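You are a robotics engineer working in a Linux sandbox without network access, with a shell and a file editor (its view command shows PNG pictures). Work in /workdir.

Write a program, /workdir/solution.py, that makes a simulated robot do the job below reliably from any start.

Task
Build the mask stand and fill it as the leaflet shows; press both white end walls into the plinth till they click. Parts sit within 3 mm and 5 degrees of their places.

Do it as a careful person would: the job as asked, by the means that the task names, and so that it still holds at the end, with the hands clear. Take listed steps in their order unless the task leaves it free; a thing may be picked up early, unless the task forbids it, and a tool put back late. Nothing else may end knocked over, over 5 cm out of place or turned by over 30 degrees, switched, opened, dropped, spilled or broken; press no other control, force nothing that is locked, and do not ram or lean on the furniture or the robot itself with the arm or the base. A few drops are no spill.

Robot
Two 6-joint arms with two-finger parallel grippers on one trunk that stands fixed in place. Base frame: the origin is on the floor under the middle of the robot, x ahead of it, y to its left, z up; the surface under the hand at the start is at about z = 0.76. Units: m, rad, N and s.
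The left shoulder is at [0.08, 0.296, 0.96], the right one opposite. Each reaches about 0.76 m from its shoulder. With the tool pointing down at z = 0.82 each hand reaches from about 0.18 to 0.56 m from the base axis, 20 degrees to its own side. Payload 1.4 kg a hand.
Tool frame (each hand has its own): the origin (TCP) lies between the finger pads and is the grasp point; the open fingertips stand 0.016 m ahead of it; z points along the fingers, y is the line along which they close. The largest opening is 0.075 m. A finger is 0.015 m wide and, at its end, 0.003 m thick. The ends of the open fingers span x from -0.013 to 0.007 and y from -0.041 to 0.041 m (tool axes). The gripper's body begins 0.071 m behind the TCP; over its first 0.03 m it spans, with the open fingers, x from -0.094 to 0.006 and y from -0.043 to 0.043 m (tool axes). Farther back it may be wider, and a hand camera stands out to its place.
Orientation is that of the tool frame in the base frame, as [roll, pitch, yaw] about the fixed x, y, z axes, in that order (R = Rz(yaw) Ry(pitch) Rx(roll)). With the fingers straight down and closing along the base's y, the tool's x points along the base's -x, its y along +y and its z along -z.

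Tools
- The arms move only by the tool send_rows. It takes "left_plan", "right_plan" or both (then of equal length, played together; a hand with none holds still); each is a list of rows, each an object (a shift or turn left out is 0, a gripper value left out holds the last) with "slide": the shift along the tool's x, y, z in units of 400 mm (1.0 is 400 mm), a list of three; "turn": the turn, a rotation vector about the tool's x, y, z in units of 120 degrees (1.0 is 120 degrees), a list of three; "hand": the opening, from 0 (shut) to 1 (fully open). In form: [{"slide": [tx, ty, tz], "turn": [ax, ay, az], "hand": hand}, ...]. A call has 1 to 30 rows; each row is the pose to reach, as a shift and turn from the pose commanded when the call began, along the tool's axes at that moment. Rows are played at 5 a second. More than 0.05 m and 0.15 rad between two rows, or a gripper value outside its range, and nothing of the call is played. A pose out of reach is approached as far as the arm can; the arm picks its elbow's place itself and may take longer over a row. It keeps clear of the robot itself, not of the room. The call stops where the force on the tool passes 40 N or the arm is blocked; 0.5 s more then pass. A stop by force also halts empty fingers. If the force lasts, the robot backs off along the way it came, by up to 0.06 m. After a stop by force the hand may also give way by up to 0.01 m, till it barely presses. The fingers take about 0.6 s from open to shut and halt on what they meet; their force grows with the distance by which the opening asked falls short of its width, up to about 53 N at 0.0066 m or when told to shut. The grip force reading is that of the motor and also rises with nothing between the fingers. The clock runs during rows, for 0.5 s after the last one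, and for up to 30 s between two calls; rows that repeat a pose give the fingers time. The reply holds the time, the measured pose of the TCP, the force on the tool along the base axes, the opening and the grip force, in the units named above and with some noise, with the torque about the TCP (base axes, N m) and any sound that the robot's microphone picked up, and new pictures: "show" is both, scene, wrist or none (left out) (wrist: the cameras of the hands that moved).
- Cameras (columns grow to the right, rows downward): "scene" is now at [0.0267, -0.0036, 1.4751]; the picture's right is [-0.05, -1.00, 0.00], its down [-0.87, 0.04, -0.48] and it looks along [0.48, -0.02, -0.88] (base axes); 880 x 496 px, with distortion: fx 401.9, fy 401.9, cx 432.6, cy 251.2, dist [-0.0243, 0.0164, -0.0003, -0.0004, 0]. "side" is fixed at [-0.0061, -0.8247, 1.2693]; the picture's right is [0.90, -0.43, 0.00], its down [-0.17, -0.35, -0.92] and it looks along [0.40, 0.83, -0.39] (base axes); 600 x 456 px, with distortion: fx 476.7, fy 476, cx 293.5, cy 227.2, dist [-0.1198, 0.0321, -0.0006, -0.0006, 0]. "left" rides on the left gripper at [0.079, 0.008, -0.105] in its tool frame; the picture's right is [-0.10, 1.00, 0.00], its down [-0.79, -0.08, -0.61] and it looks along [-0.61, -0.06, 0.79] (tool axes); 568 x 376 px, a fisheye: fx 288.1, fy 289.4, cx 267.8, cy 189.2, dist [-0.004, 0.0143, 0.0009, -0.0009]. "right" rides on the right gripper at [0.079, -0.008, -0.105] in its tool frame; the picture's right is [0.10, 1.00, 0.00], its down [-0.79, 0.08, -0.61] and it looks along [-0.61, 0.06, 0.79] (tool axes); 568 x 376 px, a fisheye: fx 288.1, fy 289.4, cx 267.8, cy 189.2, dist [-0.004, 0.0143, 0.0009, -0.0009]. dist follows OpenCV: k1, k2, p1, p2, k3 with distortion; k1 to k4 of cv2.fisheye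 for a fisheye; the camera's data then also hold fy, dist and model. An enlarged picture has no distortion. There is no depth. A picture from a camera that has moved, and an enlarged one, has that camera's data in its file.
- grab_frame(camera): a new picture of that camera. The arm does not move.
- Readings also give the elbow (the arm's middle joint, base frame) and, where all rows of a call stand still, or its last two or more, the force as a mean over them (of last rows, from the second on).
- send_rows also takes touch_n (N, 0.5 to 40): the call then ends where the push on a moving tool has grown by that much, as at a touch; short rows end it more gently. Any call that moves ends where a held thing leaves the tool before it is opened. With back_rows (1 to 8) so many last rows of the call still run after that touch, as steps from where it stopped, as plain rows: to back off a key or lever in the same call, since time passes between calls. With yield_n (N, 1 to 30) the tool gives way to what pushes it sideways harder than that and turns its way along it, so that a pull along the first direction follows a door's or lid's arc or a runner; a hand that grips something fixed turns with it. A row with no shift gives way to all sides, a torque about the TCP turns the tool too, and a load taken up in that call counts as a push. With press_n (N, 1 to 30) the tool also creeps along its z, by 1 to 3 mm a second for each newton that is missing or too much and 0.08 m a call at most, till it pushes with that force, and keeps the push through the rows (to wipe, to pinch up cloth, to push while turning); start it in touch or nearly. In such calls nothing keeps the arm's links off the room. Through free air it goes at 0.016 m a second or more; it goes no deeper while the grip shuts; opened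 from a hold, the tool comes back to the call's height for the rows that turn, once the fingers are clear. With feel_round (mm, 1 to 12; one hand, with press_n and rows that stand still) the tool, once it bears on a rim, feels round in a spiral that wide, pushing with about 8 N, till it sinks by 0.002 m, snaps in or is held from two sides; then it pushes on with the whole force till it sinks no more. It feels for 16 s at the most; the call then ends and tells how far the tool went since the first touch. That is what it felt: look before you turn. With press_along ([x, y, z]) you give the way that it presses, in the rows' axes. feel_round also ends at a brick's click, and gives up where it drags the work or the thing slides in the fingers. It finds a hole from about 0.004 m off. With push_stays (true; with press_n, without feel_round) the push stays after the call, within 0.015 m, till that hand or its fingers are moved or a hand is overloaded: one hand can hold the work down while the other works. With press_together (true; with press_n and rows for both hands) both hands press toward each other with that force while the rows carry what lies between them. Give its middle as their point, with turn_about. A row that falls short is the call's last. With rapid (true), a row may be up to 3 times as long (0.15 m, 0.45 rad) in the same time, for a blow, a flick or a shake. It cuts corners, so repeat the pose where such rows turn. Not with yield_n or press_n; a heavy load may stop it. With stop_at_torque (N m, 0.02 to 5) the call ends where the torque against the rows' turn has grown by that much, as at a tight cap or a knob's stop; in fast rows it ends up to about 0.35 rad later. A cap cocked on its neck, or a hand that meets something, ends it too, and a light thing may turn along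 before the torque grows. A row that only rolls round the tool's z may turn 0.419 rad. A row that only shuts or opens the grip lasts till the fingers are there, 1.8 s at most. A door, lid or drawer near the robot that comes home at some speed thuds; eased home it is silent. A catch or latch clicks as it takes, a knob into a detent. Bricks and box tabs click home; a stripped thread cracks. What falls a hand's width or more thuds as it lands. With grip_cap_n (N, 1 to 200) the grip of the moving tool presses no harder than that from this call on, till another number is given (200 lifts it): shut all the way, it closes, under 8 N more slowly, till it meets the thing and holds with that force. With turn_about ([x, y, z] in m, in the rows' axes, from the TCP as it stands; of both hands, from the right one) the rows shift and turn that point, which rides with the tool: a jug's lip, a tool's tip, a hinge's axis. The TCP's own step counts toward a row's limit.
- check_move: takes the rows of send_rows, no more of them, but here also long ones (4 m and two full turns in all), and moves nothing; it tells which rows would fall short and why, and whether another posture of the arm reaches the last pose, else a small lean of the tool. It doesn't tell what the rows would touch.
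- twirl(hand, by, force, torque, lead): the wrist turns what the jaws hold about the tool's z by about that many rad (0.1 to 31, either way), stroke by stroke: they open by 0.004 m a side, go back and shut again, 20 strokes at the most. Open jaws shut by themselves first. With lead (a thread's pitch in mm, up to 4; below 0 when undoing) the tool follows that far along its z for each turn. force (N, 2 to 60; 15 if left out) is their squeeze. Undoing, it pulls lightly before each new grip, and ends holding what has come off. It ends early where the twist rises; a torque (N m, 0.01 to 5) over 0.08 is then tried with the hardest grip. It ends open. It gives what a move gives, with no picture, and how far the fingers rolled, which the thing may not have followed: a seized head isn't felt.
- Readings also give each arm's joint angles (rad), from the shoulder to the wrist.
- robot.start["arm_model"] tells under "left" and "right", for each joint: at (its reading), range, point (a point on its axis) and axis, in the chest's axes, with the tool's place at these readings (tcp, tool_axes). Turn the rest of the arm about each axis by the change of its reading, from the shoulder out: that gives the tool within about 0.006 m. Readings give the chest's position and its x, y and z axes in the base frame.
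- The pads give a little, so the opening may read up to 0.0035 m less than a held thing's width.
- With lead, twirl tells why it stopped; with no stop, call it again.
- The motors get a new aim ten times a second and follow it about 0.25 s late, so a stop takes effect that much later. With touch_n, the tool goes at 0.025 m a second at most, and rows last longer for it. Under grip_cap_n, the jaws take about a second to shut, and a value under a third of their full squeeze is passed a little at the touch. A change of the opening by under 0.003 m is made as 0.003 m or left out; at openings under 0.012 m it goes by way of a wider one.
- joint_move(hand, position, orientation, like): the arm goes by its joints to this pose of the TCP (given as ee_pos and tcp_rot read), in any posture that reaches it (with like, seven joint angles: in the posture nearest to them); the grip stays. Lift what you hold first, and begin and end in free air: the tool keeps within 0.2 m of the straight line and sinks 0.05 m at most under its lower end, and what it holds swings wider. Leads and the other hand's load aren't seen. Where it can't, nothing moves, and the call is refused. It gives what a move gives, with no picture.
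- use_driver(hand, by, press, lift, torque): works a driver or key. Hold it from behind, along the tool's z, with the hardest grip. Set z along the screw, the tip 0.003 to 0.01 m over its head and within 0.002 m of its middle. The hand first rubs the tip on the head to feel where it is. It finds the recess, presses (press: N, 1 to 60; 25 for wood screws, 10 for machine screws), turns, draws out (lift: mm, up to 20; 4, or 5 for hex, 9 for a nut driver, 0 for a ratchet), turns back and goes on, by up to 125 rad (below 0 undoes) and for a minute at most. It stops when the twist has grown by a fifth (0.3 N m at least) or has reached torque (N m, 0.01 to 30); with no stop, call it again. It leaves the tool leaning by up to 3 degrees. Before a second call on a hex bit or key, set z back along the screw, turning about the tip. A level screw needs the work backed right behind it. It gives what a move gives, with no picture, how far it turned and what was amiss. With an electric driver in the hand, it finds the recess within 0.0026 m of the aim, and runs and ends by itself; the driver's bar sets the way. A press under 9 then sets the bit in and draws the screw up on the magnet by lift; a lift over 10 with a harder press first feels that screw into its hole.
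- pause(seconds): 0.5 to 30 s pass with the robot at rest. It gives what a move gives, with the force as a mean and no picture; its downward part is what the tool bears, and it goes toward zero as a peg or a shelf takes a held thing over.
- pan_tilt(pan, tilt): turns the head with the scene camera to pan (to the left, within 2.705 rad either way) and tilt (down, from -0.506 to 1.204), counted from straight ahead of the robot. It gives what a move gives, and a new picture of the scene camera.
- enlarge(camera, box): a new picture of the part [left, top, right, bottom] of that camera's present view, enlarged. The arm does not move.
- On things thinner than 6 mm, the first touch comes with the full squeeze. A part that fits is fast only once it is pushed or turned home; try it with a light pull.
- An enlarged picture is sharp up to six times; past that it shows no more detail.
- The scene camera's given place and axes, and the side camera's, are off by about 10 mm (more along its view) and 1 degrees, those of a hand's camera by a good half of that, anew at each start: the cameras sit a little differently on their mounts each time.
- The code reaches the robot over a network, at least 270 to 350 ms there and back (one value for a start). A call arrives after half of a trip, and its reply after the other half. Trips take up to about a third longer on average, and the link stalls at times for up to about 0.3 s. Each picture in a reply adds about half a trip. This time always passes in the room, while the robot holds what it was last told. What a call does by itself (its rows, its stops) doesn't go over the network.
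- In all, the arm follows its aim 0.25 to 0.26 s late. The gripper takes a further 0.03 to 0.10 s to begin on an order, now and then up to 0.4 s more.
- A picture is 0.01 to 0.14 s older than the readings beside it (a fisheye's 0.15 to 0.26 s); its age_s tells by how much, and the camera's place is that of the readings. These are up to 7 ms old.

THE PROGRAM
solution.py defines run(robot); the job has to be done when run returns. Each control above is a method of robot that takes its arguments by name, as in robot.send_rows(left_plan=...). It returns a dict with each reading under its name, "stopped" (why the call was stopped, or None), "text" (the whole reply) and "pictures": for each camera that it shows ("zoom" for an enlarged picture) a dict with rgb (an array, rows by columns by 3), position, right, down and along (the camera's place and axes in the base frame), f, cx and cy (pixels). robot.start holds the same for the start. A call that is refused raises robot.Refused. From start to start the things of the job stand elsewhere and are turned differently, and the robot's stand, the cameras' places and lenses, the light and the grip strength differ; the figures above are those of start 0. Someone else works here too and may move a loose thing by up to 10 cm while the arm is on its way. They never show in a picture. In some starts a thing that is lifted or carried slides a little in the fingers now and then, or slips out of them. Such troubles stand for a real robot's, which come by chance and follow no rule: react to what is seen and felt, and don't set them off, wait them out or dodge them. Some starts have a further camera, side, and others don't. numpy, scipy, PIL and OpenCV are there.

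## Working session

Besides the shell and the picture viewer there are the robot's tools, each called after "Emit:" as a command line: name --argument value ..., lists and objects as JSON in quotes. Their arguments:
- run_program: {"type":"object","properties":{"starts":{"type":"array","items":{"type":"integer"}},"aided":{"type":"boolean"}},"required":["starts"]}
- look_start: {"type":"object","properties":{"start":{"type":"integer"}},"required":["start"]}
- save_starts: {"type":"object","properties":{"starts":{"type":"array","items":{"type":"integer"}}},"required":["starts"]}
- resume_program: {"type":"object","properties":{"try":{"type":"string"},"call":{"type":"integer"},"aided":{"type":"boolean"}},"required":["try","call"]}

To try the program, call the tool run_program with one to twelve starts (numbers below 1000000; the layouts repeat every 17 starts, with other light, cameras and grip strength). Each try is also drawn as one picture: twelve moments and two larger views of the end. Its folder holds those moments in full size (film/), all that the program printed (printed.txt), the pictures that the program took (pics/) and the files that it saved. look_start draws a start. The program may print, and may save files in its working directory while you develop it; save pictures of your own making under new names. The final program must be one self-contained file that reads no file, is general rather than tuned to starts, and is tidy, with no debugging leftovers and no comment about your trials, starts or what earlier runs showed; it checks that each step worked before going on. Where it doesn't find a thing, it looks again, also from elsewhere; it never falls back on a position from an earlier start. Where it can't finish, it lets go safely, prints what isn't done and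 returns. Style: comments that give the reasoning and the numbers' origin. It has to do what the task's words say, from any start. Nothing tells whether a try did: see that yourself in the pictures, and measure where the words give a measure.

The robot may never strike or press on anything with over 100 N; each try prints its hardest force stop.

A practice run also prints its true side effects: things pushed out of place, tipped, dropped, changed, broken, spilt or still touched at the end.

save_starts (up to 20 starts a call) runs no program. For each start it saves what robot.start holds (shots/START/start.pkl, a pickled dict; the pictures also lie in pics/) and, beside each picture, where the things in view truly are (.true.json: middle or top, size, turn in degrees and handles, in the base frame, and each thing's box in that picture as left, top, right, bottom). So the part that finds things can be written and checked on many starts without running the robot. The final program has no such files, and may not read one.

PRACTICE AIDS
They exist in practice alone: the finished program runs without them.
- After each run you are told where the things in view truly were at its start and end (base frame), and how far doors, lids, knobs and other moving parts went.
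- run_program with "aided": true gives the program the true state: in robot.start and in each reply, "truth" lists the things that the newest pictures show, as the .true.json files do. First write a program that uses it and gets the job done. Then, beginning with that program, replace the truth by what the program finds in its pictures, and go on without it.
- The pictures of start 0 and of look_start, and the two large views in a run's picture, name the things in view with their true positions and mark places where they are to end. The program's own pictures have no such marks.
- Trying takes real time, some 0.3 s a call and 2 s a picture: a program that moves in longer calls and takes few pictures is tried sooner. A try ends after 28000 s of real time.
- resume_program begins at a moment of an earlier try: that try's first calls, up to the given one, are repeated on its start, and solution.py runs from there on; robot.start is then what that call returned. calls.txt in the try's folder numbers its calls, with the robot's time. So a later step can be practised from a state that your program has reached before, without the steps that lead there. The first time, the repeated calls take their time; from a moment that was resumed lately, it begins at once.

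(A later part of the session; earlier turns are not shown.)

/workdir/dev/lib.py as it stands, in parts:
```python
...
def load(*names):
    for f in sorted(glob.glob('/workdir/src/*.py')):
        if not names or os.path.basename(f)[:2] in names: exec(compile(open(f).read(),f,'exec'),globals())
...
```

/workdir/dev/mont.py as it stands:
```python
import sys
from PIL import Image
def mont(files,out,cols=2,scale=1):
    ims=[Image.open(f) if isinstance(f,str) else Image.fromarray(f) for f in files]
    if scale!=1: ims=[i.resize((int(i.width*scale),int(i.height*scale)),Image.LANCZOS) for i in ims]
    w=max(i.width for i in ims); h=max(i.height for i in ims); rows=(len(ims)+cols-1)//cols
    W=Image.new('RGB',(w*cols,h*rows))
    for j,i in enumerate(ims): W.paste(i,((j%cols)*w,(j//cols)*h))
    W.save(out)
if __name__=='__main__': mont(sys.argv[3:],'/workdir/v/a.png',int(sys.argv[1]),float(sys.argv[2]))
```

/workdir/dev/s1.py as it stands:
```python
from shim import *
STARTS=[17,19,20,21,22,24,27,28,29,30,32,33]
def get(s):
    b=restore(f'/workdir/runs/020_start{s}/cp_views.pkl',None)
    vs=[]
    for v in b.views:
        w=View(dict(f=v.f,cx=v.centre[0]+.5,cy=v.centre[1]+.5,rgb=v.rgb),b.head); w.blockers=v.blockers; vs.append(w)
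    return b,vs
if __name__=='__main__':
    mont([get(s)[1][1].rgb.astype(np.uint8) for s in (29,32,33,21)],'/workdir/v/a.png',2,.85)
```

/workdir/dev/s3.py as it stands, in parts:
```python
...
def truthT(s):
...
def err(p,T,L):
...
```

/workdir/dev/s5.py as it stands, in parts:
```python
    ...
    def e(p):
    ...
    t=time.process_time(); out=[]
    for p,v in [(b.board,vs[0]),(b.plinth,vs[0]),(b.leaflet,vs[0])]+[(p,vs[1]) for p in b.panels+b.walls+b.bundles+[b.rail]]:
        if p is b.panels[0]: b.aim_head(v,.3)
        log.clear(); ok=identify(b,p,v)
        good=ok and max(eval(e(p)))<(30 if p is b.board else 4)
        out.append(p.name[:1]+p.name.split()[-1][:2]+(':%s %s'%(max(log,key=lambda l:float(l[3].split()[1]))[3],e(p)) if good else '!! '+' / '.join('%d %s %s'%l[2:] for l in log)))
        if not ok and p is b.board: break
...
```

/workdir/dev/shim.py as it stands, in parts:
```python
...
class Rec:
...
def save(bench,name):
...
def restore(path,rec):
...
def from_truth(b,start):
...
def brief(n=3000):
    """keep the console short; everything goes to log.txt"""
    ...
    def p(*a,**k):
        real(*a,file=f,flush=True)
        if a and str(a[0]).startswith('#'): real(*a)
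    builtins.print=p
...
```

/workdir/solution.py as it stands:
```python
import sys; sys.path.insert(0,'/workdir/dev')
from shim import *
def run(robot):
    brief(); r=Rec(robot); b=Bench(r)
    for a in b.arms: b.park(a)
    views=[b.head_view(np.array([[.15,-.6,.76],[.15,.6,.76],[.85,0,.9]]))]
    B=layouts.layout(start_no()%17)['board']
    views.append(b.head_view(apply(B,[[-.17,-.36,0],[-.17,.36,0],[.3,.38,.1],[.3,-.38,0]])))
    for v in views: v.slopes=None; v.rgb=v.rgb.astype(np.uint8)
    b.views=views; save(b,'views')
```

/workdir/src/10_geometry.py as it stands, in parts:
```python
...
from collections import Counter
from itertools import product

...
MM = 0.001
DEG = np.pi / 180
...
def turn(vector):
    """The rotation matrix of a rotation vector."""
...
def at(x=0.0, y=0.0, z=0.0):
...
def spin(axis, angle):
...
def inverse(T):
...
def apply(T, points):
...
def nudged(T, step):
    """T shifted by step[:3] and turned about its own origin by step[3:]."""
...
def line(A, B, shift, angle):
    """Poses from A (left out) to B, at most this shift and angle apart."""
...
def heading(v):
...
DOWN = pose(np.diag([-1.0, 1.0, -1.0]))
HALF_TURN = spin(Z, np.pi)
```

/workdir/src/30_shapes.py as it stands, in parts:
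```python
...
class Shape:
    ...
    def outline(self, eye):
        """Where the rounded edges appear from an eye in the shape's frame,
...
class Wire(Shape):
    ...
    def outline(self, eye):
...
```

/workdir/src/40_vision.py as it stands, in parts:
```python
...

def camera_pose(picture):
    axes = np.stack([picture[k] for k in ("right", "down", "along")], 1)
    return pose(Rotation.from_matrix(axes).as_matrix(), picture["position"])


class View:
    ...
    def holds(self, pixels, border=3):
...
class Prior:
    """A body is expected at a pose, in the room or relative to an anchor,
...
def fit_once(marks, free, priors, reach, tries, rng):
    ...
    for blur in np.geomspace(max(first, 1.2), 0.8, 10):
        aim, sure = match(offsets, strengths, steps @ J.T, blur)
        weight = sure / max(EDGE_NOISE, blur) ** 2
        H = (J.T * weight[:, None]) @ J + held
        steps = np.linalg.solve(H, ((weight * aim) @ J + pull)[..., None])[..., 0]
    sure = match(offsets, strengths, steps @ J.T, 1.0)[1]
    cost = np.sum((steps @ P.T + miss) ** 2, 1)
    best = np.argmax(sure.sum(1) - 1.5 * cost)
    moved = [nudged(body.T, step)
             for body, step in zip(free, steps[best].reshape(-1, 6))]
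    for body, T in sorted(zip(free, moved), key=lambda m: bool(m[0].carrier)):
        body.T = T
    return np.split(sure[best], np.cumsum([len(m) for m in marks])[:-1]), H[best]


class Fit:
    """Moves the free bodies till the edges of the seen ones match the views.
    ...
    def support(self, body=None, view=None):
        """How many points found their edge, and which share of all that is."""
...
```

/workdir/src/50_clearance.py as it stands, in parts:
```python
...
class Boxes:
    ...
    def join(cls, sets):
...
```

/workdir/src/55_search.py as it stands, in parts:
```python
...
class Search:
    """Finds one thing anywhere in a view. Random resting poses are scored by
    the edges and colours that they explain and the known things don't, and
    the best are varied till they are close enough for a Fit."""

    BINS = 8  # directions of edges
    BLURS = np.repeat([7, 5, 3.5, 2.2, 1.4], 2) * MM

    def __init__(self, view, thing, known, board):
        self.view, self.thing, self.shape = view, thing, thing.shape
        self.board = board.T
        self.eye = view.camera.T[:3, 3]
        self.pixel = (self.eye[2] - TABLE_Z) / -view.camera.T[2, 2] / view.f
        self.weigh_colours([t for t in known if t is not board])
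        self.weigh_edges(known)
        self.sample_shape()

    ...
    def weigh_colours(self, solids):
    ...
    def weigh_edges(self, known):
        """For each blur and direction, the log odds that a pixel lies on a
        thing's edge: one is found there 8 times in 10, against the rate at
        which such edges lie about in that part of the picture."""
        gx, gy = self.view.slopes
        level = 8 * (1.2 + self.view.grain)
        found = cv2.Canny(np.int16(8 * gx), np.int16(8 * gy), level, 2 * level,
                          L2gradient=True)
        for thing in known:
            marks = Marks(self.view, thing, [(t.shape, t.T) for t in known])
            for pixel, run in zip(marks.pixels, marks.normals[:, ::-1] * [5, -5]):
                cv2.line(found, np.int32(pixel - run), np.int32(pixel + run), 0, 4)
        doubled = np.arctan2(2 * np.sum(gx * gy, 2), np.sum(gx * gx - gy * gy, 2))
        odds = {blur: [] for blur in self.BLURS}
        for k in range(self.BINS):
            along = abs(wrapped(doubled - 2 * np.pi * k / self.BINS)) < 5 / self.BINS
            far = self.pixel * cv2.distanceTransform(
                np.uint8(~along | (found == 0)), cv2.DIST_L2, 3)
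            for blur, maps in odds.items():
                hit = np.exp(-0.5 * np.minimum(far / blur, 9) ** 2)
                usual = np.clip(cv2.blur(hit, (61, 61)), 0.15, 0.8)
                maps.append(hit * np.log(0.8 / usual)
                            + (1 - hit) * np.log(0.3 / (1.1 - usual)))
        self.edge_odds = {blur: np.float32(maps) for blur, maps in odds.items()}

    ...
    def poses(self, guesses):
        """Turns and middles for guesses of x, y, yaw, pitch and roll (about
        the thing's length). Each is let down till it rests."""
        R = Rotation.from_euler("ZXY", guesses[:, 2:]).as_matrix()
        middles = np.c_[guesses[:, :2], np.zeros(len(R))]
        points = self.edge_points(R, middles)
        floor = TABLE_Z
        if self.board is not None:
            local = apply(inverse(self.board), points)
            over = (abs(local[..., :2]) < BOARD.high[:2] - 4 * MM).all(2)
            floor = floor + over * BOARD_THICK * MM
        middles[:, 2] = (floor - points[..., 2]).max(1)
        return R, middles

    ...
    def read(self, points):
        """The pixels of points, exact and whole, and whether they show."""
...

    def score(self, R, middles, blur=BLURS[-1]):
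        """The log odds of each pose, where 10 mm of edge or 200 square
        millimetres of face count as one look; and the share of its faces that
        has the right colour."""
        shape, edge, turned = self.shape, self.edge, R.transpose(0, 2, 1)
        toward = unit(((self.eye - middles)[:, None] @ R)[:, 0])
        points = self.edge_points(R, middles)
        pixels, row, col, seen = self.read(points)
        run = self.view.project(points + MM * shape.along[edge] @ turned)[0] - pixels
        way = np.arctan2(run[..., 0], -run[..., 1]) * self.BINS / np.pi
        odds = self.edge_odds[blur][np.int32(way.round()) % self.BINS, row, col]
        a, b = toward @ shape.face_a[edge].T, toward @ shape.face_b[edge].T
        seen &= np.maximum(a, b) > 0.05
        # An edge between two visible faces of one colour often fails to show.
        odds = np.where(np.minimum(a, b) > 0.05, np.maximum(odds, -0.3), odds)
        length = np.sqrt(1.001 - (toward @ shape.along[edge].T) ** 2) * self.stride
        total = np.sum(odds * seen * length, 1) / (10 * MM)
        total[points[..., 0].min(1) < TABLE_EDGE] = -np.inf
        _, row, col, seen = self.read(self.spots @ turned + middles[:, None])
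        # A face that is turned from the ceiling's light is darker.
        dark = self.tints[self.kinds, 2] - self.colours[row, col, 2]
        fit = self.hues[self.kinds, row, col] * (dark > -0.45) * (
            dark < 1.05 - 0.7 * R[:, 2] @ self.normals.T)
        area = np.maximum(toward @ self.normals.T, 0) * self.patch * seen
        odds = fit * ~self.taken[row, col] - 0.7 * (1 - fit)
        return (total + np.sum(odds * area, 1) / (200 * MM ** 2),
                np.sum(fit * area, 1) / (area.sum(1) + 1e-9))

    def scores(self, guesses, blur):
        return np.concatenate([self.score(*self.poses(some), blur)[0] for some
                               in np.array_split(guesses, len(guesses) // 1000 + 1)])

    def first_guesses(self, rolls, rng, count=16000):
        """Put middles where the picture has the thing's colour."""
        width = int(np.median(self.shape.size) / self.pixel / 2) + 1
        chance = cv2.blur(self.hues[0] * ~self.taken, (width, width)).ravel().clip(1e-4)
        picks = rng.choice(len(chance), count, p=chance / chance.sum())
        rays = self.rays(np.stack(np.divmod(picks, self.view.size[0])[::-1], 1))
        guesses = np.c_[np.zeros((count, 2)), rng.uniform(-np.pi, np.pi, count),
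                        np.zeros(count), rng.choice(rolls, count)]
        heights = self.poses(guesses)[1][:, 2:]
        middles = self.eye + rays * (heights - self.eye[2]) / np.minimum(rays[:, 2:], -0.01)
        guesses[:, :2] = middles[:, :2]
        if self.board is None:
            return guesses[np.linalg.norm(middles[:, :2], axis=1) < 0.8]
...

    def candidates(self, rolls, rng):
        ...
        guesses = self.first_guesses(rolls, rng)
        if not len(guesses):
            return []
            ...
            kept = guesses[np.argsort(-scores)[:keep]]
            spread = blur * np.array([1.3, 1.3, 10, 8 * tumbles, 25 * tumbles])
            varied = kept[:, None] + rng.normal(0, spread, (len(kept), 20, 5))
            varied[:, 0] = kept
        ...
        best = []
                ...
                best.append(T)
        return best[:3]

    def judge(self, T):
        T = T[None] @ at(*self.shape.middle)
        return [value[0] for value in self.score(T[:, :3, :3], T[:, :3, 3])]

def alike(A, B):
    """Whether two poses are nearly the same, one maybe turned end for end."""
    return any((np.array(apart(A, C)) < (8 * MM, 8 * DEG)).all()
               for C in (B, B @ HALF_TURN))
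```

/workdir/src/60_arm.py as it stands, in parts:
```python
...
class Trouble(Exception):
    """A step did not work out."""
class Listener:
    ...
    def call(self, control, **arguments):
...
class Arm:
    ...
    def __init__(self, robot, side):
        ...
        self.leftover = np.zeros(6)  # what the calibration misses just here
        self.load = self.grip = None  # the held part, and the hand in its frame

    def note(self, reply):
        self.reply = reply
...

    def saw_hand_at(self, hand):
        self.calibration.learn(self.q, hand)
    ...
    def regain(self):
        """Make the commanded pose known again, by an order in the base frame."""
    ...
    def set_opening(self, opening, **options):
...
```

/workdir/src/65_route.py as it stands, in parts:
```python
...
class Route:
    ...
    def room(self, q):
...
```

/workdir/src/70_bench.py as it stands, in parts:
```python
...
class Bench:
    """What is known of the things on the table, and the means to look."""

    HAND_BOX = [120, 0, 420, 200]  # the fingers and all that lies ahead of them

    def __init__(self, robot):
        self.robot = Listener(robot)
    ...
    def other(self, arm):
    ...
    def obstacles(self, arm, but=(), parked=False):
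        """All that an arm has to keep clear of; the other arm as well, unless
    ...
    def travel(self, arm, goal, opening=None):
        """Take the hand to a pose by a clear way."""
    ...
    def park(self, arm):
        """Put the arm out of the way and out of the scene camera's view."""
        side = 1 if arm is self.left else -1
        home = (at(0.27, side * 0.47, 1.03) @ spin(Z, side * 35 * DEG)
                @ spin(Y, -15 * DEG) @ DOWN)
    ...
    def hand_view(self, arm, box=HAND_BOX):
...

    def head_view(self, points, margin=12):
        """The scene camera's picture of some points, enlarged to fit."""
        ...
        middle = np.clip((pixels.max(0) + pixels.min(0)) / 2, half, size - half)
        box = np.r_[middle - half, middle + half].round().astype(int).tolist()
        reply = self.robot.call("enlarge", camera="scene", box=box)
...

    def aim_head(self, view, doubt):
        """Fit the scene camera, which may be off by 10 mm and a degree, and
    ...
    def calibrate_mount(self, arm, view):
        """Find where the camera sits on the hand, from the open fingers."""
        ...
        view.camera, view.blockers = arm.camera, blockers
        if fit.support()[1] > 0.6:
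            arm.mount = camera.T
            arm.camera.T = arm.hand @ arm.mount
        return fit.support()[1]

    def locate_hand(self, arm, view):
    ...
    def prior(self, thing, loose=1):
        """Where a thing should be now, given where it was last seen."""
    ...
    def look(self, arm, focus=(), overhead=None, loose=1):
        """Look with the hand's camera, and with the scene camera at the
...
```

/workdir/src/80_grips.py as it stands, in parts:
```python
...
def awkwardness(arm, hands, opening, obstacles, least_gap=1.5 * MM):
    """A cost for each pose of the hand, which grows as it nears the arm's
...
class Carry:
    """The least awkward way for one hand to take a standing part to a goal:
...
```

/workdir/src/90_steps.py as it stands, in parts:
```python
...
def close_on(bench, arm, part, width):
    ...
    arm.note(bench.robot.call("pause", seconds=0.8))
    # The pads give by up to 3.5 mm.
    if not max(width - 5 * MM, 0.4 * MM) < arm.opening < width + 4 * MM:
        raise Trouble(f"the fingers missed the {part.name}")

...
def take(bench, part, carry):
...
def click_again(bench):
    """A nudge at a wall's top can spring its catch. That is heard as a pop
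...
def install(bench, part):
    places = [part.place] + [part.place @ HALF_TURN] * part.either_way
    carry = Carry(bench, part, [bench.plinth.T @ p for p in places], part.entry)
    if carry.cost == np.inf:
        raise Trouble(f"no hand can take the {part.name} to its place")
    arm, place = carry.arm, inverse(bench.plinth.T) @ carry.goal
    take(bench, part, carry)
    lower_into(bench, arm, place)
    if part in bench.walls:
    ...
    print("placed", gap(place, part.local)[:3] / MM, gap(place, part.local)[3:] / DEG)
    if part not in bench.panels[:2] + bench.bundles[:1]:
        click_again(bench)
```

View /workdir/v/a.png

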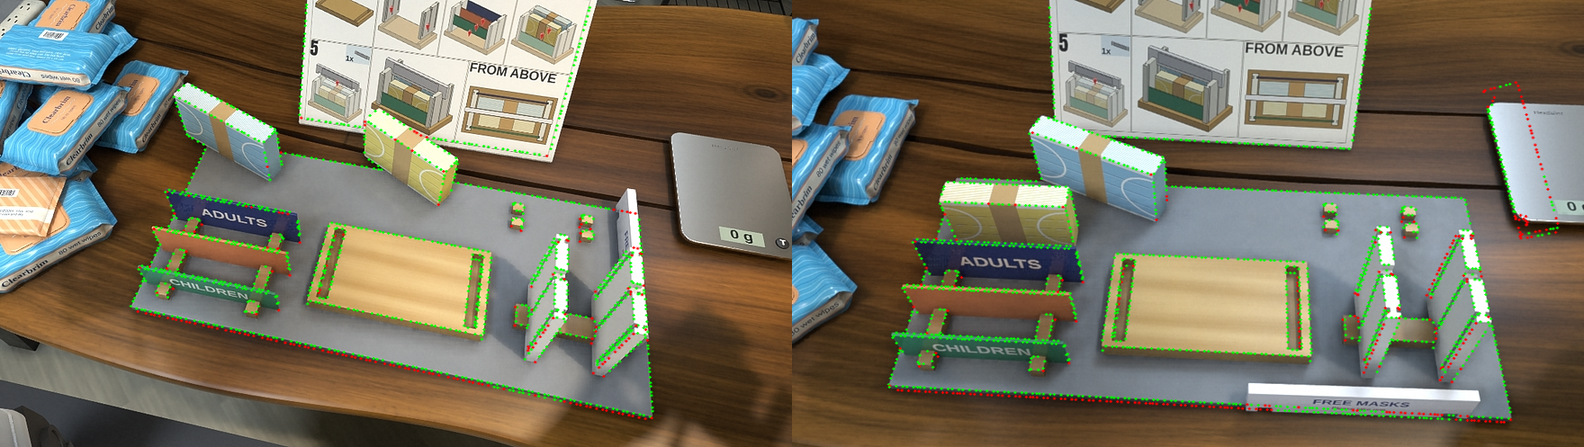

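```bash
cd /workdir; python3 - <<'E'
p='src/55_search.py'; s=open(p).read()
a=s.index("    def first_guesses"); b=s.index("        if not len(guesses):")
s=s[:a]+'''    def first_guesses(self, rolls, near, rng, count=100000):
        """Put middles where the picture has the thing's colour; if `near`
        is given, no farther than so much from that thing's outline."""
        size = self.shape.size
        width = int(np.median(size) / self.pixel / 2) + 1
        chance = cv2.blur(self.hues[0] * ~self.taken, (width, width)).ravel().clip(1e-4)
        picks = rng.choice(len(chance), count, p=chance / chance.sum())
        rays = self.rays(np.stack(np.divmod(picks, self.view.size[0])[::-1], 1))
        roll = rng.choice(rolls, count)
        drop = BOARD_Z + (size[2] * np.cos(roll) + size[0] * np.sin(roll)) / 2 - self.eye[2]
        middles = self.eye + rays * (drop / np.minimum(rays[:, 2], -0.01))[:, None]
        keep = (middles[:, 0] > TABLE_EDGE) & (np.linalg.norm(middles[:, :2], axis=1) < 1)
        if near:
            thing, far = near
            beyond = abs(apply(inverse(thing.T), middles)) - thing.shape.high
            keep &= beyond[:, :2].max(1) < far
        yaw = rng.uniform(-np.pi, np.pi, count)
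        return np.c_[middles[:, :2], yaw, 0 * yaw, roll][keep][:20000]

    def candidates(self, rolls, near, rng):
        """The few best poses for a thing that rests at one of these rolls.
        With more than one, it may also be propped up askew."""
        rolls, tumbles = np.array(rolls), len(rolls) > 1
        guesses = self.first_guesses(rolls, near, rng)
'''+s[b:]
s=s.replace('''    BLURS = np.repeat([7, 5, 3.5, 2.2, 1.4], 2) * MM
''','')
s=s.replace('''        self.weigh_colours([t''','''        # The scene camera's error shows the more, the larger the thing is.
        self.blurs = (np.repeat([7, 5, 3.5, 2.2, 1.4], 2) * MM
                      * max(1, self.shape.size.max() / 0.3))
        self.weigh_colours([t''').replace("self.BLURS","self.blurs").replace("blur=BLURS[-1]):","blur):").replace("self.score(T[:, :3, :3], T[:, :3, 3])]","self.score(T[:, :3, :3], T[:, :3, 3], self.blurs[-1])]")
s=s.replace("BOARD.high[:2] - 4 * MM","BOARD.high[:2] - MM")
s=s.replace("spread = blur * np.array([1.3, 1.3, 10, 8 * tumbles, 25 * tumbles])","spread = blur * np.array([1.3, 1.3, 2 / self.shape.size[1],\n                                      8 * tumbles, 25 * tumbles])")
open(p,'w').write(s)
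E
cat > src/75_survey.py <<'E'


# ---------------------------------------------------------------- surveying

def identify(bench, thing, view):
    """Search one view for a thing. Its pose is set, or left None."""
    thing.T = None
    board, is_part = bench.board, thing in bench.parts
    rolls = [0, 90 * DEG] if is_part else [LEAFLET_LEAN * (thing is bench.leaflet)]
    near = ((bench.plinth, 0.06) if thing is board
            else None if board.T is None else (board, 0.2 if is_part else 0.3))
    search = Search(view, thing, bench.things, board)
    before, results = [(body, body.T) for body in (view.camera, bench.plinth)], []
    for thing.T in search.candidates(rolls, near, bench.rng):
        if thing is board:
            fit = bench.aim_head(view, 1)
        else:
            riders = [t for t in bench.things if thing in (t, t.carrier)]
            fit = Fit([view], riders, bench.things, [thing], [bench.prior(thing)])
        (count, share), (odds, hue) = fit.support(), search.judge(thing.T)
        # Wood grain can pass for a part that lies flat; few of them do.
        odds -= 15 * (is_part and thing.T[2, 2] < 0.99)
        print("cand", thing.name, count, "%.2f %.0f %.2f" % (share, odds, hue), bench.err(thing))
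        if count > 40 and share > (0.65 if is_part else 0.5) and hue > 0.3 and odds > 25:
            results.append((odds, [(b, b.T) for b in (view.camera, bench.plinth, thing)]))
        for body, body.T in before:
            pass
    thing.T = None
    for body, body.T in max(results, key=lambda r: r[0], default=(0, []))[1]:
        pass
    return thing.T is not None
E
sed -i 's/\[(b.board,vs\[0\]),(b.plinth,vs\[0\]),/[(b.plinth,vs[0]),(b.board,vs[0]),/; s/D=b.board.T@inverse(L0\[.board.\]) if p is not b.board else at()/D=b.board.T@inverse(L0["board"]) if p is not b.board and b.board.T is not None else at()/; s/(30 if p is b.board else 4)/(40 if p in(b.board,b.plinth) else 4)/' dev/s5.py
python3 - <<'E'
p='/workdir/dev/s5.py'; s=open(p).read()
s=s.replace("""(':%s %s'%(max(log,key=lambda l:float(l[3].split()[1]))[3],e(p)) if good""","""(':%s'%(max(log,key=lambda l:float(l[3].split()[1]))[3].split()[1]) if good""")
open(p,'w').write(s)
E
cd dev; python3 s5.py 17 19 20 21 22 24 > /tmp/a.txt 2>&1 & python3 s5.py 27 28 29 30 32 33; wait; cat /tmp/a.txt
```

```text
27 22s ppl:115 | bbo:151 | lle:116 | bpa:75 | opa:87 | gpa:59 | lwa:90 | rwa:71 | ybu:53 | bbu:87 | hra:70
28 22s ppl:200 | bbo:152 | lle:90 | bpa:83 | opa:94 | gpa:60 | lwa:99 | rwa:78 | ybu:72 | bbu:71 | hra:78
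29 22s ppl:164 | bbo:200 | lle:108 | bpa:79 | opa:84 | gpa:62 | lwa:94 | rwa:70 | ybu!! 57 0.83 80 0.83 (10,7) / 53 0.80 62 0.80 (8,10) / 58 0.84 72 0.76 (9,7) | bbu:92 | hra:96
30 23s ppl:192 | bbo:230 | lle:204 | bpa:75 | opa:78 | gpa:52 | lwa:80 | rwa:69 | ybu:71 | bbu:65 | hra:72
32 22s ppl:184 | bbo:151 | lle:90 | bpa:76 | opa:85 | gpa:45 | lwa:112 | rwa:79 | ybu!! 72 0.86 56 0.78 (13,3) / 80 0.94 46 0.71 (15,2) / 70 0.82 49 0.74 (7,15) | bbu:96 | hra:71
33 22s ppl:158 | bbo:263 | lle:164 | bpa:42 | opa:50 | gpa:42 | lwa:81 | rwa:73 | ybu:77 | bbu!! 69 0.96 86 0.69 (6,2) / 72 0.97 73 0.63 (1,2) / 70 0.96 69 0.68 (6,2) | hra:79
17 22s ppl:237 | bbo:251 | lle:112 | bpa:76 | opa:81 | gpa:47 | lwa:89 | rwa:84 | ybu:66 | bbu:68 | hra:75
19 22s ppl:170 | bbo:168 | lle:136 | bpa:72 | opa:70 | gpa:55 | lwa:66 | rwa:66 | ybu:63 | bbu:87 | hra!! 90 0.68 -37 0.03 (647,125) / 10 0.83 -10 1.00 (314,119) / 20 0.54 8 0.00 (535,89)
20 23s ppl:188 | bbo:196 | lle:159 | bpa:78 | opa:78 | gpa:59 | lwa:117 | rwa:92 | ybu:83 | bbu:104 | hra:92
21 23s ppl:94 | bbo!! 335 0.69 122 0.60 (11,1) / 325 0.61 132 0.32 (191,1) / 334 0.68 122 0.60 (8,1) | lle:111 | bpa!! 96 0.91 85 0.60 (184,1) | opa!! 74 0.96 61 0.96 (177,1) | gpa!! 69 0.95 61 0.57 (177,1) | lwa!! 123 0.82 81 0.92 (183,1) / 123 0.76 75 0.92 (184,1) | rwa!! 120 0.75 67 0.97 (184,1) / 81 0.50 -3 0.84 (197,1) / 110 0.64 26 0.95 (178,2) | ybu!! 73 0.94 74 0.69 (184,1) | bbu!! 96 0.93 102 0.69 (186,1) | hra!! 110 0.96 84 0.91 (182,1)
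22 25s ppl:146 | bbo:163 | lle:104 | bpa:73 | opa:87 | gpa:57 | lwa:97 | rwa:92 | ybu:72 | bbu:63 | hra:78
24 23s ppl:150 | bbo:219 | lle:158 | bpa:75 | opa:73 | gpa:49 | lwa:91 | rwa:72 | ybu:71 | bbu:86 | hra!! 86 0.68 3 0.00 (436,90) / 49 0.72 -12 0.00 (776,127) / 46 0.59 -22 0.00 (174,89)
```

```bash
cd /workdir; sed -i 's/results.append((odds, \[/results.append((odds * share * hue, [/' src/75_survey.py; cd dev; python3 s5.py 21 & python3 -c "
from s3 import *
Image.fromarray(get(21)[1][0].rgb.astype(np.uint8)).save('../v/b.png')"; wait; python3 mont.py 2 .9 ../v/s24.png ../v/b.png
```

```text
21 24s ppl:94 | bbo:132 | lle:82 | bpa:73 | opa:86 | gpa:58 | lwa:71 | rwa:63 | ybu:69 | bbu:87 | hra!! 51 0.51 35 0.97 (470,106) / 52 0.50 35 0.92 (461,106) / 58 0.54 34 0.92 (451,104)
```

View /workdir/v/a.png

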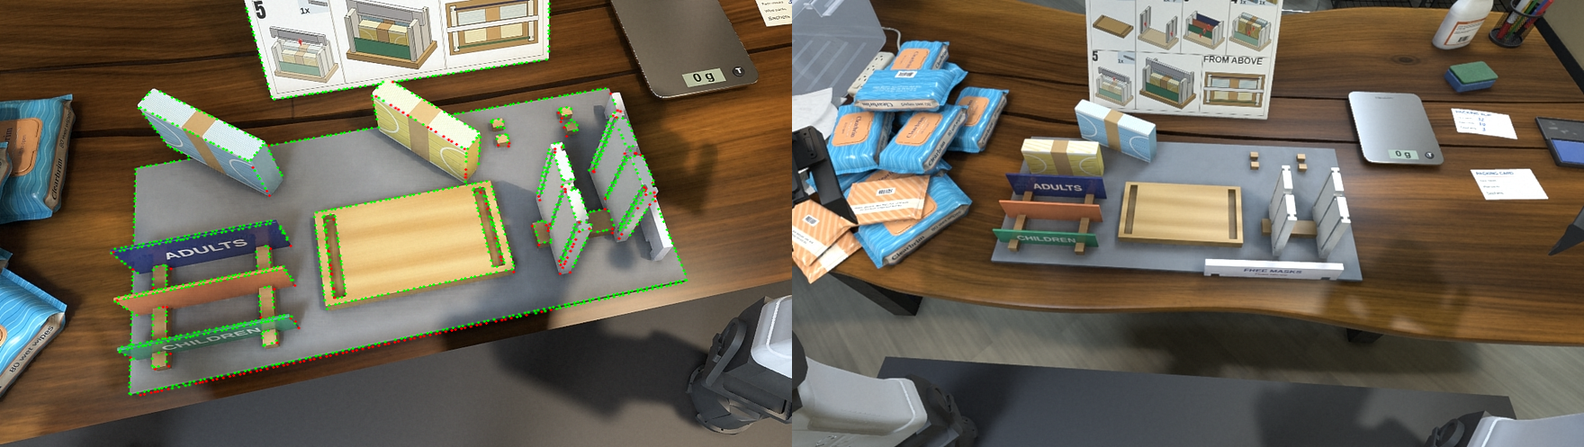

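```bash
cd /workdir/dev; cat > s6.py <<'E'
from s3 import *
np.set_printoptions(precision=4)
L=truthT(21); print(L['rail'][:3,3],L['board'][:3,3])
b,vs=get(21); v=vs[1]; from_truth(b,21); b.leaflet.T=None
Fit([v],b.things,b.things,[b.head],[Prior(b.head,b.head.T,10,1)],200); Fit([v],b.things,b.things,[b.head],[Prior(b.head,b.head.T,2,.3)],50)
T=b.rail.T; b.rail.T=None; S=Search(v,b.rail,b.things,b.board); print(S.judge(T))
g=np.array([[*T[:2,3],heading(T[:3,0]),0,0]]); print(S.poses(g)[1],[S.scores(g,bl) for bl in S.blurs[::2]])
G=S.first_guesses(np.array([0,np.pi/2]),(b.board,.2),np.random.default_rng(0)); sc=S.scores(G,S.blurs[0]); o=np.argsort(-sc); d=np.linalg.norm(G[o,:2]-T[:2,3],axis=1)
print(len(G),(d<.03).sum(),np.flatnonzero(d<.03)[:10],sc[o[[0,10,100,300]]])
E
python3 s6.py
```

```text
[ 0.361 -0.144  0.771] [0.515  0.03   0.7705]
[np.float64(48.942523272938786), np.float64(0.902969420961662)]
[[ 0.361  -0.144   0.7925]] [array([23.5865]), array([30.7511]), array([36.696]), array([43.034]), array([47.3946])]
20000 557 [ 25  51 172 187 205 343 409 427 466 471] [30.7043 21.6114  9.4557  3.7858]
```

```bash
cd /workdir; python3 - <<'E'
p='src/55_search.py'; s=open(p).read()
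s=s.replace('''        for thing in known:
            marks''','''        explained = np.zeros_like(found)
        for thing in known:
            marks''').replace("cv2.line(found, np.int32(pixel - run), np.int32(pixel + run), 0, 4)\n","cv2.line(explained, np.int32(pixel - run), np.int32(pixel + run), 1, 4)\n        found[explained > 0] = 0\n")
s=s.replace("+ (1 - hit) * np.log(0.3 / (1.1 - usual)))","+ (1 - hit) * (1 - explained) * np.log(0.3 / (1.1 - usual)))")
s=s.replace('''        return np.concatenate([self.score(*self.poses(some), blur)[0] for some
                               in np.array_split(guesses, len(guesses) // 1000 + 1)])
''','''        return np.concatenate([self.score(*self.poses(some), blur)[0] for some
                               in np.array_split(guesses, len(guesses) // 1000 + 1)])
''')
s=s.replace('''        total[points[..., 0].min(1) < TABLE_EDGE] = -np.inf
''','''        total[points[..., 0].min(1) < TABLE_EDGE] = -np.inf
        # Wood grain can pass for a part that lies flat, and few of them do.
        total -= 15 * (R[:, 2, 2] < 0.8)
''')
s=s.replace("(8 * MM, 8 * DEG)","(20 * MM, 15 * DEG)").replace("return best[:3]","return best[:4]")
open(p,'w').write(s)
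p='src/75_survey.py'; s=open(p).read()
s=s.replace('''        # Wood grain can pass for a part that lies flat; few of them do.
        odds -= 15 * (is_part and thing.T[2, 2] < 0.99)
''','')
open(p,'w').write(s)
E
cd dev; python3 s5.py 17 19 20 21 22 24 > /tmp/a.txt 2>&1 & python3 s5.py 27 28 29 30 32 33; wait; cat /tmp/a.txt
```

```text
27 23s ppl:92 | bbo:151 | lle:117 | bpa:78 | opa:89 | gpa:64 | lwa:98 | rwa:78 | ybu:58 | bbu:87 | hra:73
28 22s ppl:200 | bbo:152 | lle:124 | bpa:83 | opa:97 | gpa:63 | lwa:101 | rwa:89 | ybu:81 | bbu:69 | hra:83
29 23s ppl:164 | bbo:198 | lle:108 | bpa:80 | opa:88 | gpa:64 | lwa:86 | rwa:94 | ybu!! 58 0.85 84 0.83 (9,6) / 54 0.81 64 0.79 (8,10) / 53 0.80 64 0.80 (8,10) | bbu:99 | hra:102
30 23s ppl:192 | bbo:230 | lle:204 | bpa:79 | opa:81 | gpa:57 | lwa:88 | rwa:73 | ybu:74 | bbu:72 | hra:74
32 22s ppl:184 | bbo:151 | lle:131 | bpa:78 | opa:90 | gpa:48 | lwa:112 | rwa:91 | ybu!! 77 0.92 50 0.76 (6,9) / 78 0.95 56 0.75 (7,2) / 72 0.70 35 0.62 (31,75) / 59 0.61 11 0.67 (36,35) | bbu:98 | hra:77
33 21s ppl:158 | bbo:261 | lle:164 | bpa:45 | opa:62 | gpa:45 | lwa:81 | rwa:80 | ybu:78 | bbu:81 | hra:99
17 22s ppl:237 | bbo:251 | lle:106 | bpa:80 | opa:83 | gpa:51 | lwa:94 | rwa:94 | ybu:69 | bbu:68 | hra:79
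19 22s ppl:170 | bbo:170 | lle:80 | bpa:75 | opa:78 | gpa:60 | lwa:77 | rwa:74 | ybu:64 | bbu:91 | hra!! 31 0.79 20 0.86 (12,0) / 30 0.71 23 0.94 (31,0) / 25 0.89 20 0.85 (323,10) / 23 0.62 4 0.63 (247,14)
20 24s ppl:188 | bbo:196 | lle:163 | bpa:85 | opa:82 | gpa:64 | lwa:120 | rwa:102 | ybu:83 | bbu:107 | hra:101
21 24s ppl:94 | bbo:122 | lle:116 | bpa:77 | opa:90 | gpa:61 | lwa:80 | rwa:69 | ybu:72 | bbu:90 | hra:71
22 23s ppl:140 | bbo:164 | lle:101 | bpa:76 | opa:90 | gpa:59 | lwa:92 | rwa:111 | ybu:75 | bbu:66 | hra:83
24 22s ppl:118 | bbo:219 | lle:156 | bpa:77 | opa:78 | gpa:55 | lwa:95 | rwa:78 | ybu:71 | bbu:88 | hra!! 83 0.68 24 0.00 (446,88) / 90 0.76 11 0.00 (378,88) / 86 0.75 9 0.00 (177,87) / 50 0.52 11 0.25 (276,47)
```

```bash
cd /workdir; cat > src/85_survey.py <<'E'


# ---------------------------------------------------------------- surveying

def identify(bench, thing, view):
    """Search one view for a thing. Its pose is set, or left None."""
    thing.T = None
    board, is_part = bench.board, thing in bench.parts
    rolls = [0, 90 * DEG] if is_part else [LEAFLET_LEAN * (thing is bench.leaflet)]
    near = ((bench.plinth, 0.06) if thing is board
            else None if board.T is None else (board, 0.2 if is_part else 0.3))
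    search = Search(view, thing, bench.things, board)
    bodies = [view.camera, bench.plinth, thing]
    before = best = [body.T for body in bodies]
    highest = 0
    for guess in search.candidates(rolls, near, bench.rng):
        set_poses(bodies, before[:2] + [guess])
        if thing is board:
            fit = bench.aim_head(view, 1)
        else:
            riders = [t for t in bench.things if thing in (t, t.carrier)]
            fit = Fit([view], riders, bench.things, [thing], [bench.prior(thing)])
        (count, share), (odds, hue) = fit.support(), search.judge(thing.T)
        print("cand", thing.name, count, "%.2f %.0f %.2f" % (share, odds, hue), thing.T[:3, 3] / MM)
        # Real finds reach at least a third more than these limits.
        if (count > 40 and share > (0.6 if is_part else 0.45) and hue > 0.3
                and odds > 28 and odds * share * hue > highest):
            highest, best = odds * share * hue, [body.T for body in bodies]
    set_poses(bodies, best)
    return highest > 0


def look_at(bench, arm, target):
    """Hold the open hand well above all parts, its camera on a point."""
    bearing = heading(target - arm.chain.shoulder)
    hands = np.array([at(*target) @ spin(Z, bearing + yaw * DEG) @ spin(Y, -tilt * DEG)
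                      @ DOWN @ at(0.045, 0, -0.23)
                      for yaw in (0, -25, 25) for tilt in (20, 30, 10, 40, 0)])
    bench.park(bench.other(arm))
    costs = awkwardness(arm, hands, arm.WIDEST, bench.obstacles(arm), 15 * MM)
    if costs.min() == np.inf:
        raise Trouble(f"the {arm.side} hand can't look there")
    bench.travel(arm, hands[np.argmin(costs + 0.02 * np.arange(len(hands)))], arm.WIDEST)


def find_board(bench):
    """Find the plinth, the board under it and the leaflet behind them; turn
    the head if they are not in view."""
    for aim in (None, (0, 1.0), (0.4, 0.9), (-0.4, 0.9), (0, 0.7)):
        if aim:
            reply = bench.robot.call("pan_tilt", pan=aim[0], tilt=aim[1])
            bench.lens = reply["pictures"]["scene"]
            bench.head.T = camera_pose(bench.lens)
        view = bench.head_view()
        if identify(bench, bench.plinth, view) and identify(bench, bench.board, view):
            identify(bench, bench.leaflet, view)
            return
    raise Trouble("the plinth and its board are not to be seen")


def get_ready(bench):
    """Find everything, and learn how cameras and arms sit in the room."""
    for arm in bench.arms:
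        bench.park(arm)
    find_board(bench)
    view = bench.board_view()
    bench.aim_head(view, 0.3)
    for part in bench.panels + bench.walls + bench.bundles + [bench.rail]:
        identify(bench, part, view)
    bench.aim_head(view, 0.2)
    for arm, side in zip(bench.arms, (1, -1)):
        for y in (0.06, 0.14, 0):
            look_at(bench, arm, apply(bench.plinth.T, [0, side * y, 0]))
            if bench.calibrate_mount(arm, bench.hand_view(arm)):
                break
        bench.look(arm, [bench.plinth])


def drop_stale(bench, view):
    """Forget the loose things that are not where they were."""
    for thing in bench.things:
        if thing.carrier or thing in [arm.load for arm in bench.arms]:
            continue
        before = thing.T
        seen = [t for t in bench.things if thing in (t, t.carrier)]
        for prior, tries in ((Prior(thing, before, 0.3, 0.1), 0), (bench.prior(thing, 2), 24)):
            count, share = Fit([view], seen, bench.things, [thing], [prior], tries).support()
            if not tries:
                thing.T = before
            # What is mostly hidden tells nothing.
            if share > 0.55 or 0 < share and count / share < 30:
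                break
        else:
            print("stale", thing.name, count, share)
            if thing in bench.parts + [bench.plinth] and share > 0:
                thing.T = None
            else:
                thing.T = before


def survey(bench):
    """Bring all poses up to date. What the scene camera can't find is looked
    for with the hands' cameras, along both sides of the board."""
    for arm in bench.arms:
        bench.park(arm)
    view = bench.board_view()
    drop_stale(bench, view)

    def search(view):
        for thing in [bench.plinth] + bench.parts:
            if thing.local is None:
                identify(bench, thing, view)
        return all(thing.local is not None for thing in [bench.plinth] + bench.parts)

    if search(view):
        return
    for x, y in ((0, -0.3), (0.17, -0.1), (0.17, 0.1), (0.05, 0.28), (-0.1, 0.05), (-0.15, -0.2)):
        arm = bench.left if y > 0 else bench.right
        if arm.load:
            continue
        with suppress(Trouble):
            look_at(bench, arm, apply(bench.board.T, [x, y, 0]))
            bench.look(arm)
            if search(bench.hand_view(arm, bench.WIDE_BOX)):
                return
E
rm src/75_survey.py
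cat > src/99_run.py <<'E'


# ------------------------------------------------------------------ the job

ATTEMPTS = 5  # for each part


def recover(bench):
    """After a mishap: note what has left a hand, and free the fingers."""
    for arm in bench.arms:
        arm.note(bench.robot.call("pause", seconds=1.0))
        if arm.adrift:
            arm.regain()
        if arm.load and not arm.holds():
            arm.load.T, arm.load = None, None
        if not arm.load:
            arm.set_opening(min(arm.opening + 0.012, arm.WIDEST))


def build(bench):
    get_ready(bench)
    for step in (bench.walls, bench.panels, bench.bundles, [bench.rail]):
        failures = Counter()
        while todo := [part for part in step if not part.carrier]:
            # Within a step the order is free: a difficult part waits its turn.
            held = [arm.load for arm in bench.arms]
            part = min(todo, key=lambda part: (part not in held, failures[part]))
            try:
                survey(bench)
                if part.T is None or bench.plinth.T is None:
                    raise Trouble(f"the {part.name} or the plinth is not to be seen")
                install(bench, part)
            except Trouble as trouble:
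                print("trouble", trouble)
                failures[part] += 1
                recover(bench)
                if failures[part] == ATTEMPTS:
                    raise
        click_again(bench)


def run(robot):
    bench = Bench(robot)
    try:
        build(bench)
    except (Trouble, robot.Refused) as trouble:
        left = [part.name for part in bench.parts if not part.carrier]
        print(f"Not finished: {trouble}. Not in place: {', '.join(left) or 'nothing'}.")
    for arm in bench.arms:
        with suppress(Trouble, robot.Refused):
            bench.park(arm)
E
python3 - <<'E'
p='src/10_geometry.py'; s=open(p).read()
s=s.replace("from itertools","from contextlib import suppress\nfrom itertools")
open(p,'w').write(s)
p='src/40_vision.py'; s=open(p).read()
s=s.replace('''def camera_pose(''','''def set_poses(bodies, poses):
    """Carriers first, so that their riders end up where they are told."""
    for body, T in sorted(zip(bodies, poses), key=lambda pair: bool(pair[0].carrier)):
        body.T = T


def camera_pose(''').replace('''    moved = [nudged(body.T, step)
             for body, step in zip(free, steps[best].reshape(-1, 6))]
    for body, T in sorted(zip(free, moved), key=lambda m: bool(m[0].carrier)):
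        body.T = T
''','''    set_poses(free, [nudged(body.T, step)
                     for body, step in zip(free, steps[best].reshape(-1, 6))])
''')
open(p,'w').write(s)
p='src/55_search.py'; s=open(p).read()
s=s.replace('''        self.pixel = (self.eye[2] - TABLE_Z) / -view.camera.T[2, 2] / view.f
''','''        self.pixel = (TABLE_Z - self.eye[2]) / self.rays([view.size / 2])[0, 2] / view.f
''')
open(p,'w').write(s)
p='src/60_arm.py'; s=open(p).read()
s=s.replace('''    def saw_hand_at(self''','''    def holds(self):
        """Whether the fingers stand as far apart as the load is wide there.
        The pads give by up to 3.5 mm."""
        return max(self.width - 5 * MM, 0.4 * MM) < self.opening < self.width + 4 * MM

    def saw_hand_at(self''').replace('''        self.load = self.grip = None  # the held part, and the hand in its frame
''','''        self.load = self.grip = None  # the held part, and the hand in its frame
        self.width = 0.0            # of the part, between the fingers
''')
open(p,'w').write(s)
p='src/70_bench.py'; s=open(p).read()
s=s.replace('''    HAND_BOX = [120, 0, 420, 200]  # the fingers and all that lies ahead of them
''','''    HAND_BOX = [120, 0, 420, 200]  # the fingers and all that lies ahead of them
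    WIDE_BOX = [70, 0, 470, 265]
''')
a=s.index("    def head_view"); b=s.index("        box = np.r_[middle - half")
s=s[:a]+'''    def head_view(self, points=None, margin=12):
        """The scene camera's picture, enlarged to fit some points if given."""
        lens = self.lens
        size = np.array(lens["rgb"].shape[1::-1])
        middle = half = size / 2
        if points is not None:
            local = apply(inverse(self.head.T), points)
            rays = local[:, :2] / local[:, 2:]
            rays *= 1 + lens["dist"][0] * np.sum(rays ** 2, 1, keepdims=True)
            pixels = lens["f"] * rays + [lens["cx"], lens["cy"]]
            span = np.ptp(pixels, axis=0) + 2 * margin
            half = size * np.clip(max(span / size), 1 / 6, 1) / 2
            middle = np.clip((pixels.max(0) + pixels.min(0)) / 2, half, size - half)
'''+s[b:]
s=s.replace('''    def aim_head(''','''    def board_view(self):
        """The board with a rim round it, a wide one on the far side."""
        return self.head_view(apply(self.board.T, [
            (x, y, z) for x, z in ((-0.19, 0), (0.3, 0.1)) for y in (-0.38, 0.38)]))

    def aim_head(''')
s=s.replace('''        if fit.support()[1] > 0.6:
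            arm.mount = camera.T
            arm.camera.T = arm.hand @ arm.mount
        return fit.support()[1]
''','''        if fit.support()[1] < 0.6:
            return False
        arm.mount = camera.T
        return True
''')
open(p,'w').write(s)
p='src/90_steps.py'; s=open(p).read()
s=s.replace('''    # The pads give by up to 3.5 mm.
    if not max(width - 5 * MM, 0.4 * MM) < arm.opening < width + 4 * MM:
''','''    arm.width = width
    if not arm.holds():
''')
s=s.replace('''    places = [part.place] + [part.place @ HALF_TURN] * part.either_way
    carry = Carry(bench, part, [bench.plinth.T @ p for p in places], part.entry)
    if carry.cost == np.inf:
        raise Trouble(f"no hand can take the {part.name} to its place")
    arm, place = carry.arm, inverse(bench.plinth.T) @ carry.goal
    take(bench, part, carry)
    lower_into''','''    if part not in [arm.load for arm in bench.arms]:
        if part.T[2, 2] < 0.98:
            raise Trouble(f"the {part.name} is lying down")
        places = [part.place] + [part.place @ HALF_TURN] * part.either_way
        carry = Carry(bench, part, [bench.plinth.T @ p for p in places], part.entry)
        if carry.cost == np.inf:
            raise Trouble(f"no hand can take the {part.name} to its place")
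        part.place = inverse(bench.plinth.T) @ carry.goal
        take(bench, part, carry)
    arm, place = next(arm for arm in bench.arms if arm.load is part), part.place
    lower_into''').replace('''    if part not in bench.panels[:2] + bench.bundles[:1]:
        click_again(bench)
''','')
open(p,'w').write(s)
E
cat > dev/build.py <<'E'
"""python3 dev/build.py [out]: one file from src; lines that are bare debug prints are dropped"""
import glob,re,sys
s=''.join(open(f).read() for f in sorted(glob.glob('/workdir/src/*.py')))
s=re.sub(r'(?m)^ *print\("[a-z]+", .*\n','',s)
open(sys.argv[1] if len(sys.argv)>1 else '/workdir/solution.py','w').write(s)
print(len(s.split('\n')),'lines')
E
grep -n 'print(' src/*.py | cut -c1-150; grep -rh "left the tool" runs/*/printed.txt runs/*/calls.txt | head -3
```

```text
src/85_survey.py:24:        print("cand", thing.name, count, "%.2f %.0f %.2f" % (share, odds, hue), thing.T[:3, 3] / MM)
src/85_survey.py:94:            print("stale", thing.name, count, share)
src/90_steps.py:132:        print("dip", foot_of(part, bench.plinth.T @ at(z=part.mouth) @ place).ravel() / MM)
src/90_steps.py:136:            print("in", foot_of(part, bench.plinth.T @ at(z=part.mouth) @ place).ravel() / MM)
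src/90_steps.py:146:        print("stage", round(stage / MM), foot_of(part, bench.plinth.T @ at(z=stage) @ place).ravel() / MM)
src/90_steps.py:188:    print("touch", gap(part.T @ spot, arm.hand)[:3] / MM)
src/90_steps.py:213:        print("again", wall.name, press_on(bench, wall, (-30, -20, 20, 30),
src/90_steps.py:239:    print("placed", gap(place, part.local)[:3] / MM, gap(place, part.local)[3:] / DEG)
src/99_run.py:34:                print("trouble", trouble)
src/99_run.py:48:        print(f"Not finished: {trouble}. Not in place: {', '.join(left) or 'nothing'}.")
```

```bash
cd /workdir; python3 - <<'E'
p='src/70_bench.py'; s=open(p).read()
s=s.replace("home = (at(0.27, side * 0.47, 1.03) @","home = (at(0.27, side * 0.47, 1.1 if arm.load else 1.03) @")
open(p,'w').write(s)
E
cat > dev/flow.py <<'E'
import sys; sys.path.insert(0,'/workdir/dev')
import shim; from shim import *
def run(robot): full(robot)
E
cat >> dev/shim.py <<'E'
def full(robot):
    """the real run(), logged; a resumed try goes on from the checkpoint in dev/resume.txt"""
    brief(); rec=Rec(robot); real=lib.survey; t0=time.time()
    def survey(b):
        save(b,'%03d'%rec.n); print('== t=%.0f'%rec.last['time'],[p.name for p in b.parts if not p.carrier][:1]); real(b)
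    lib.survey=survey
    if robot.start['time']>0:
        b=restore('/workdir/runs/'+open('/workdir/dev/resume.txt').read().strip(),rec); lib.Bench=lambda r:b; lib.get_ready=lambda b:None
    try: lib.run(rec)
    finally: print('# end t=%.0f real=%.0f calls=%d'%(rec.last['time'],time.time()-t0,rec.n))
E
sed -i "s/startswith('#'): real/startswith(('#','trouble','Not fin')): real/" dev/shim.py
cp dev/flow.py solution.py; ls runs/019_start14 | grep -v '^o[0-9]' | tr '\n' ' '; cat dev/lg.sh
```

```text
calls.txt cp_blue_bundle.pkl cp_blue_panel.pkl cp_green_panel.pkl cp_header_rail.pkl cp_orange_panel.pkl cp_yellow_bundle.pkl film film.png log.txt pics printed.txt solution.py #!/bin/bash
# lg.sh run pattern : compact log
cat /workdir/runs/$1/log.txt | sed 's/ sd\[[^]]*\]//; s/ [0-9.]*s$//' | grep -v checkpoint | cut -c1-170 | sed -n "${2:-1,\$}p"
```

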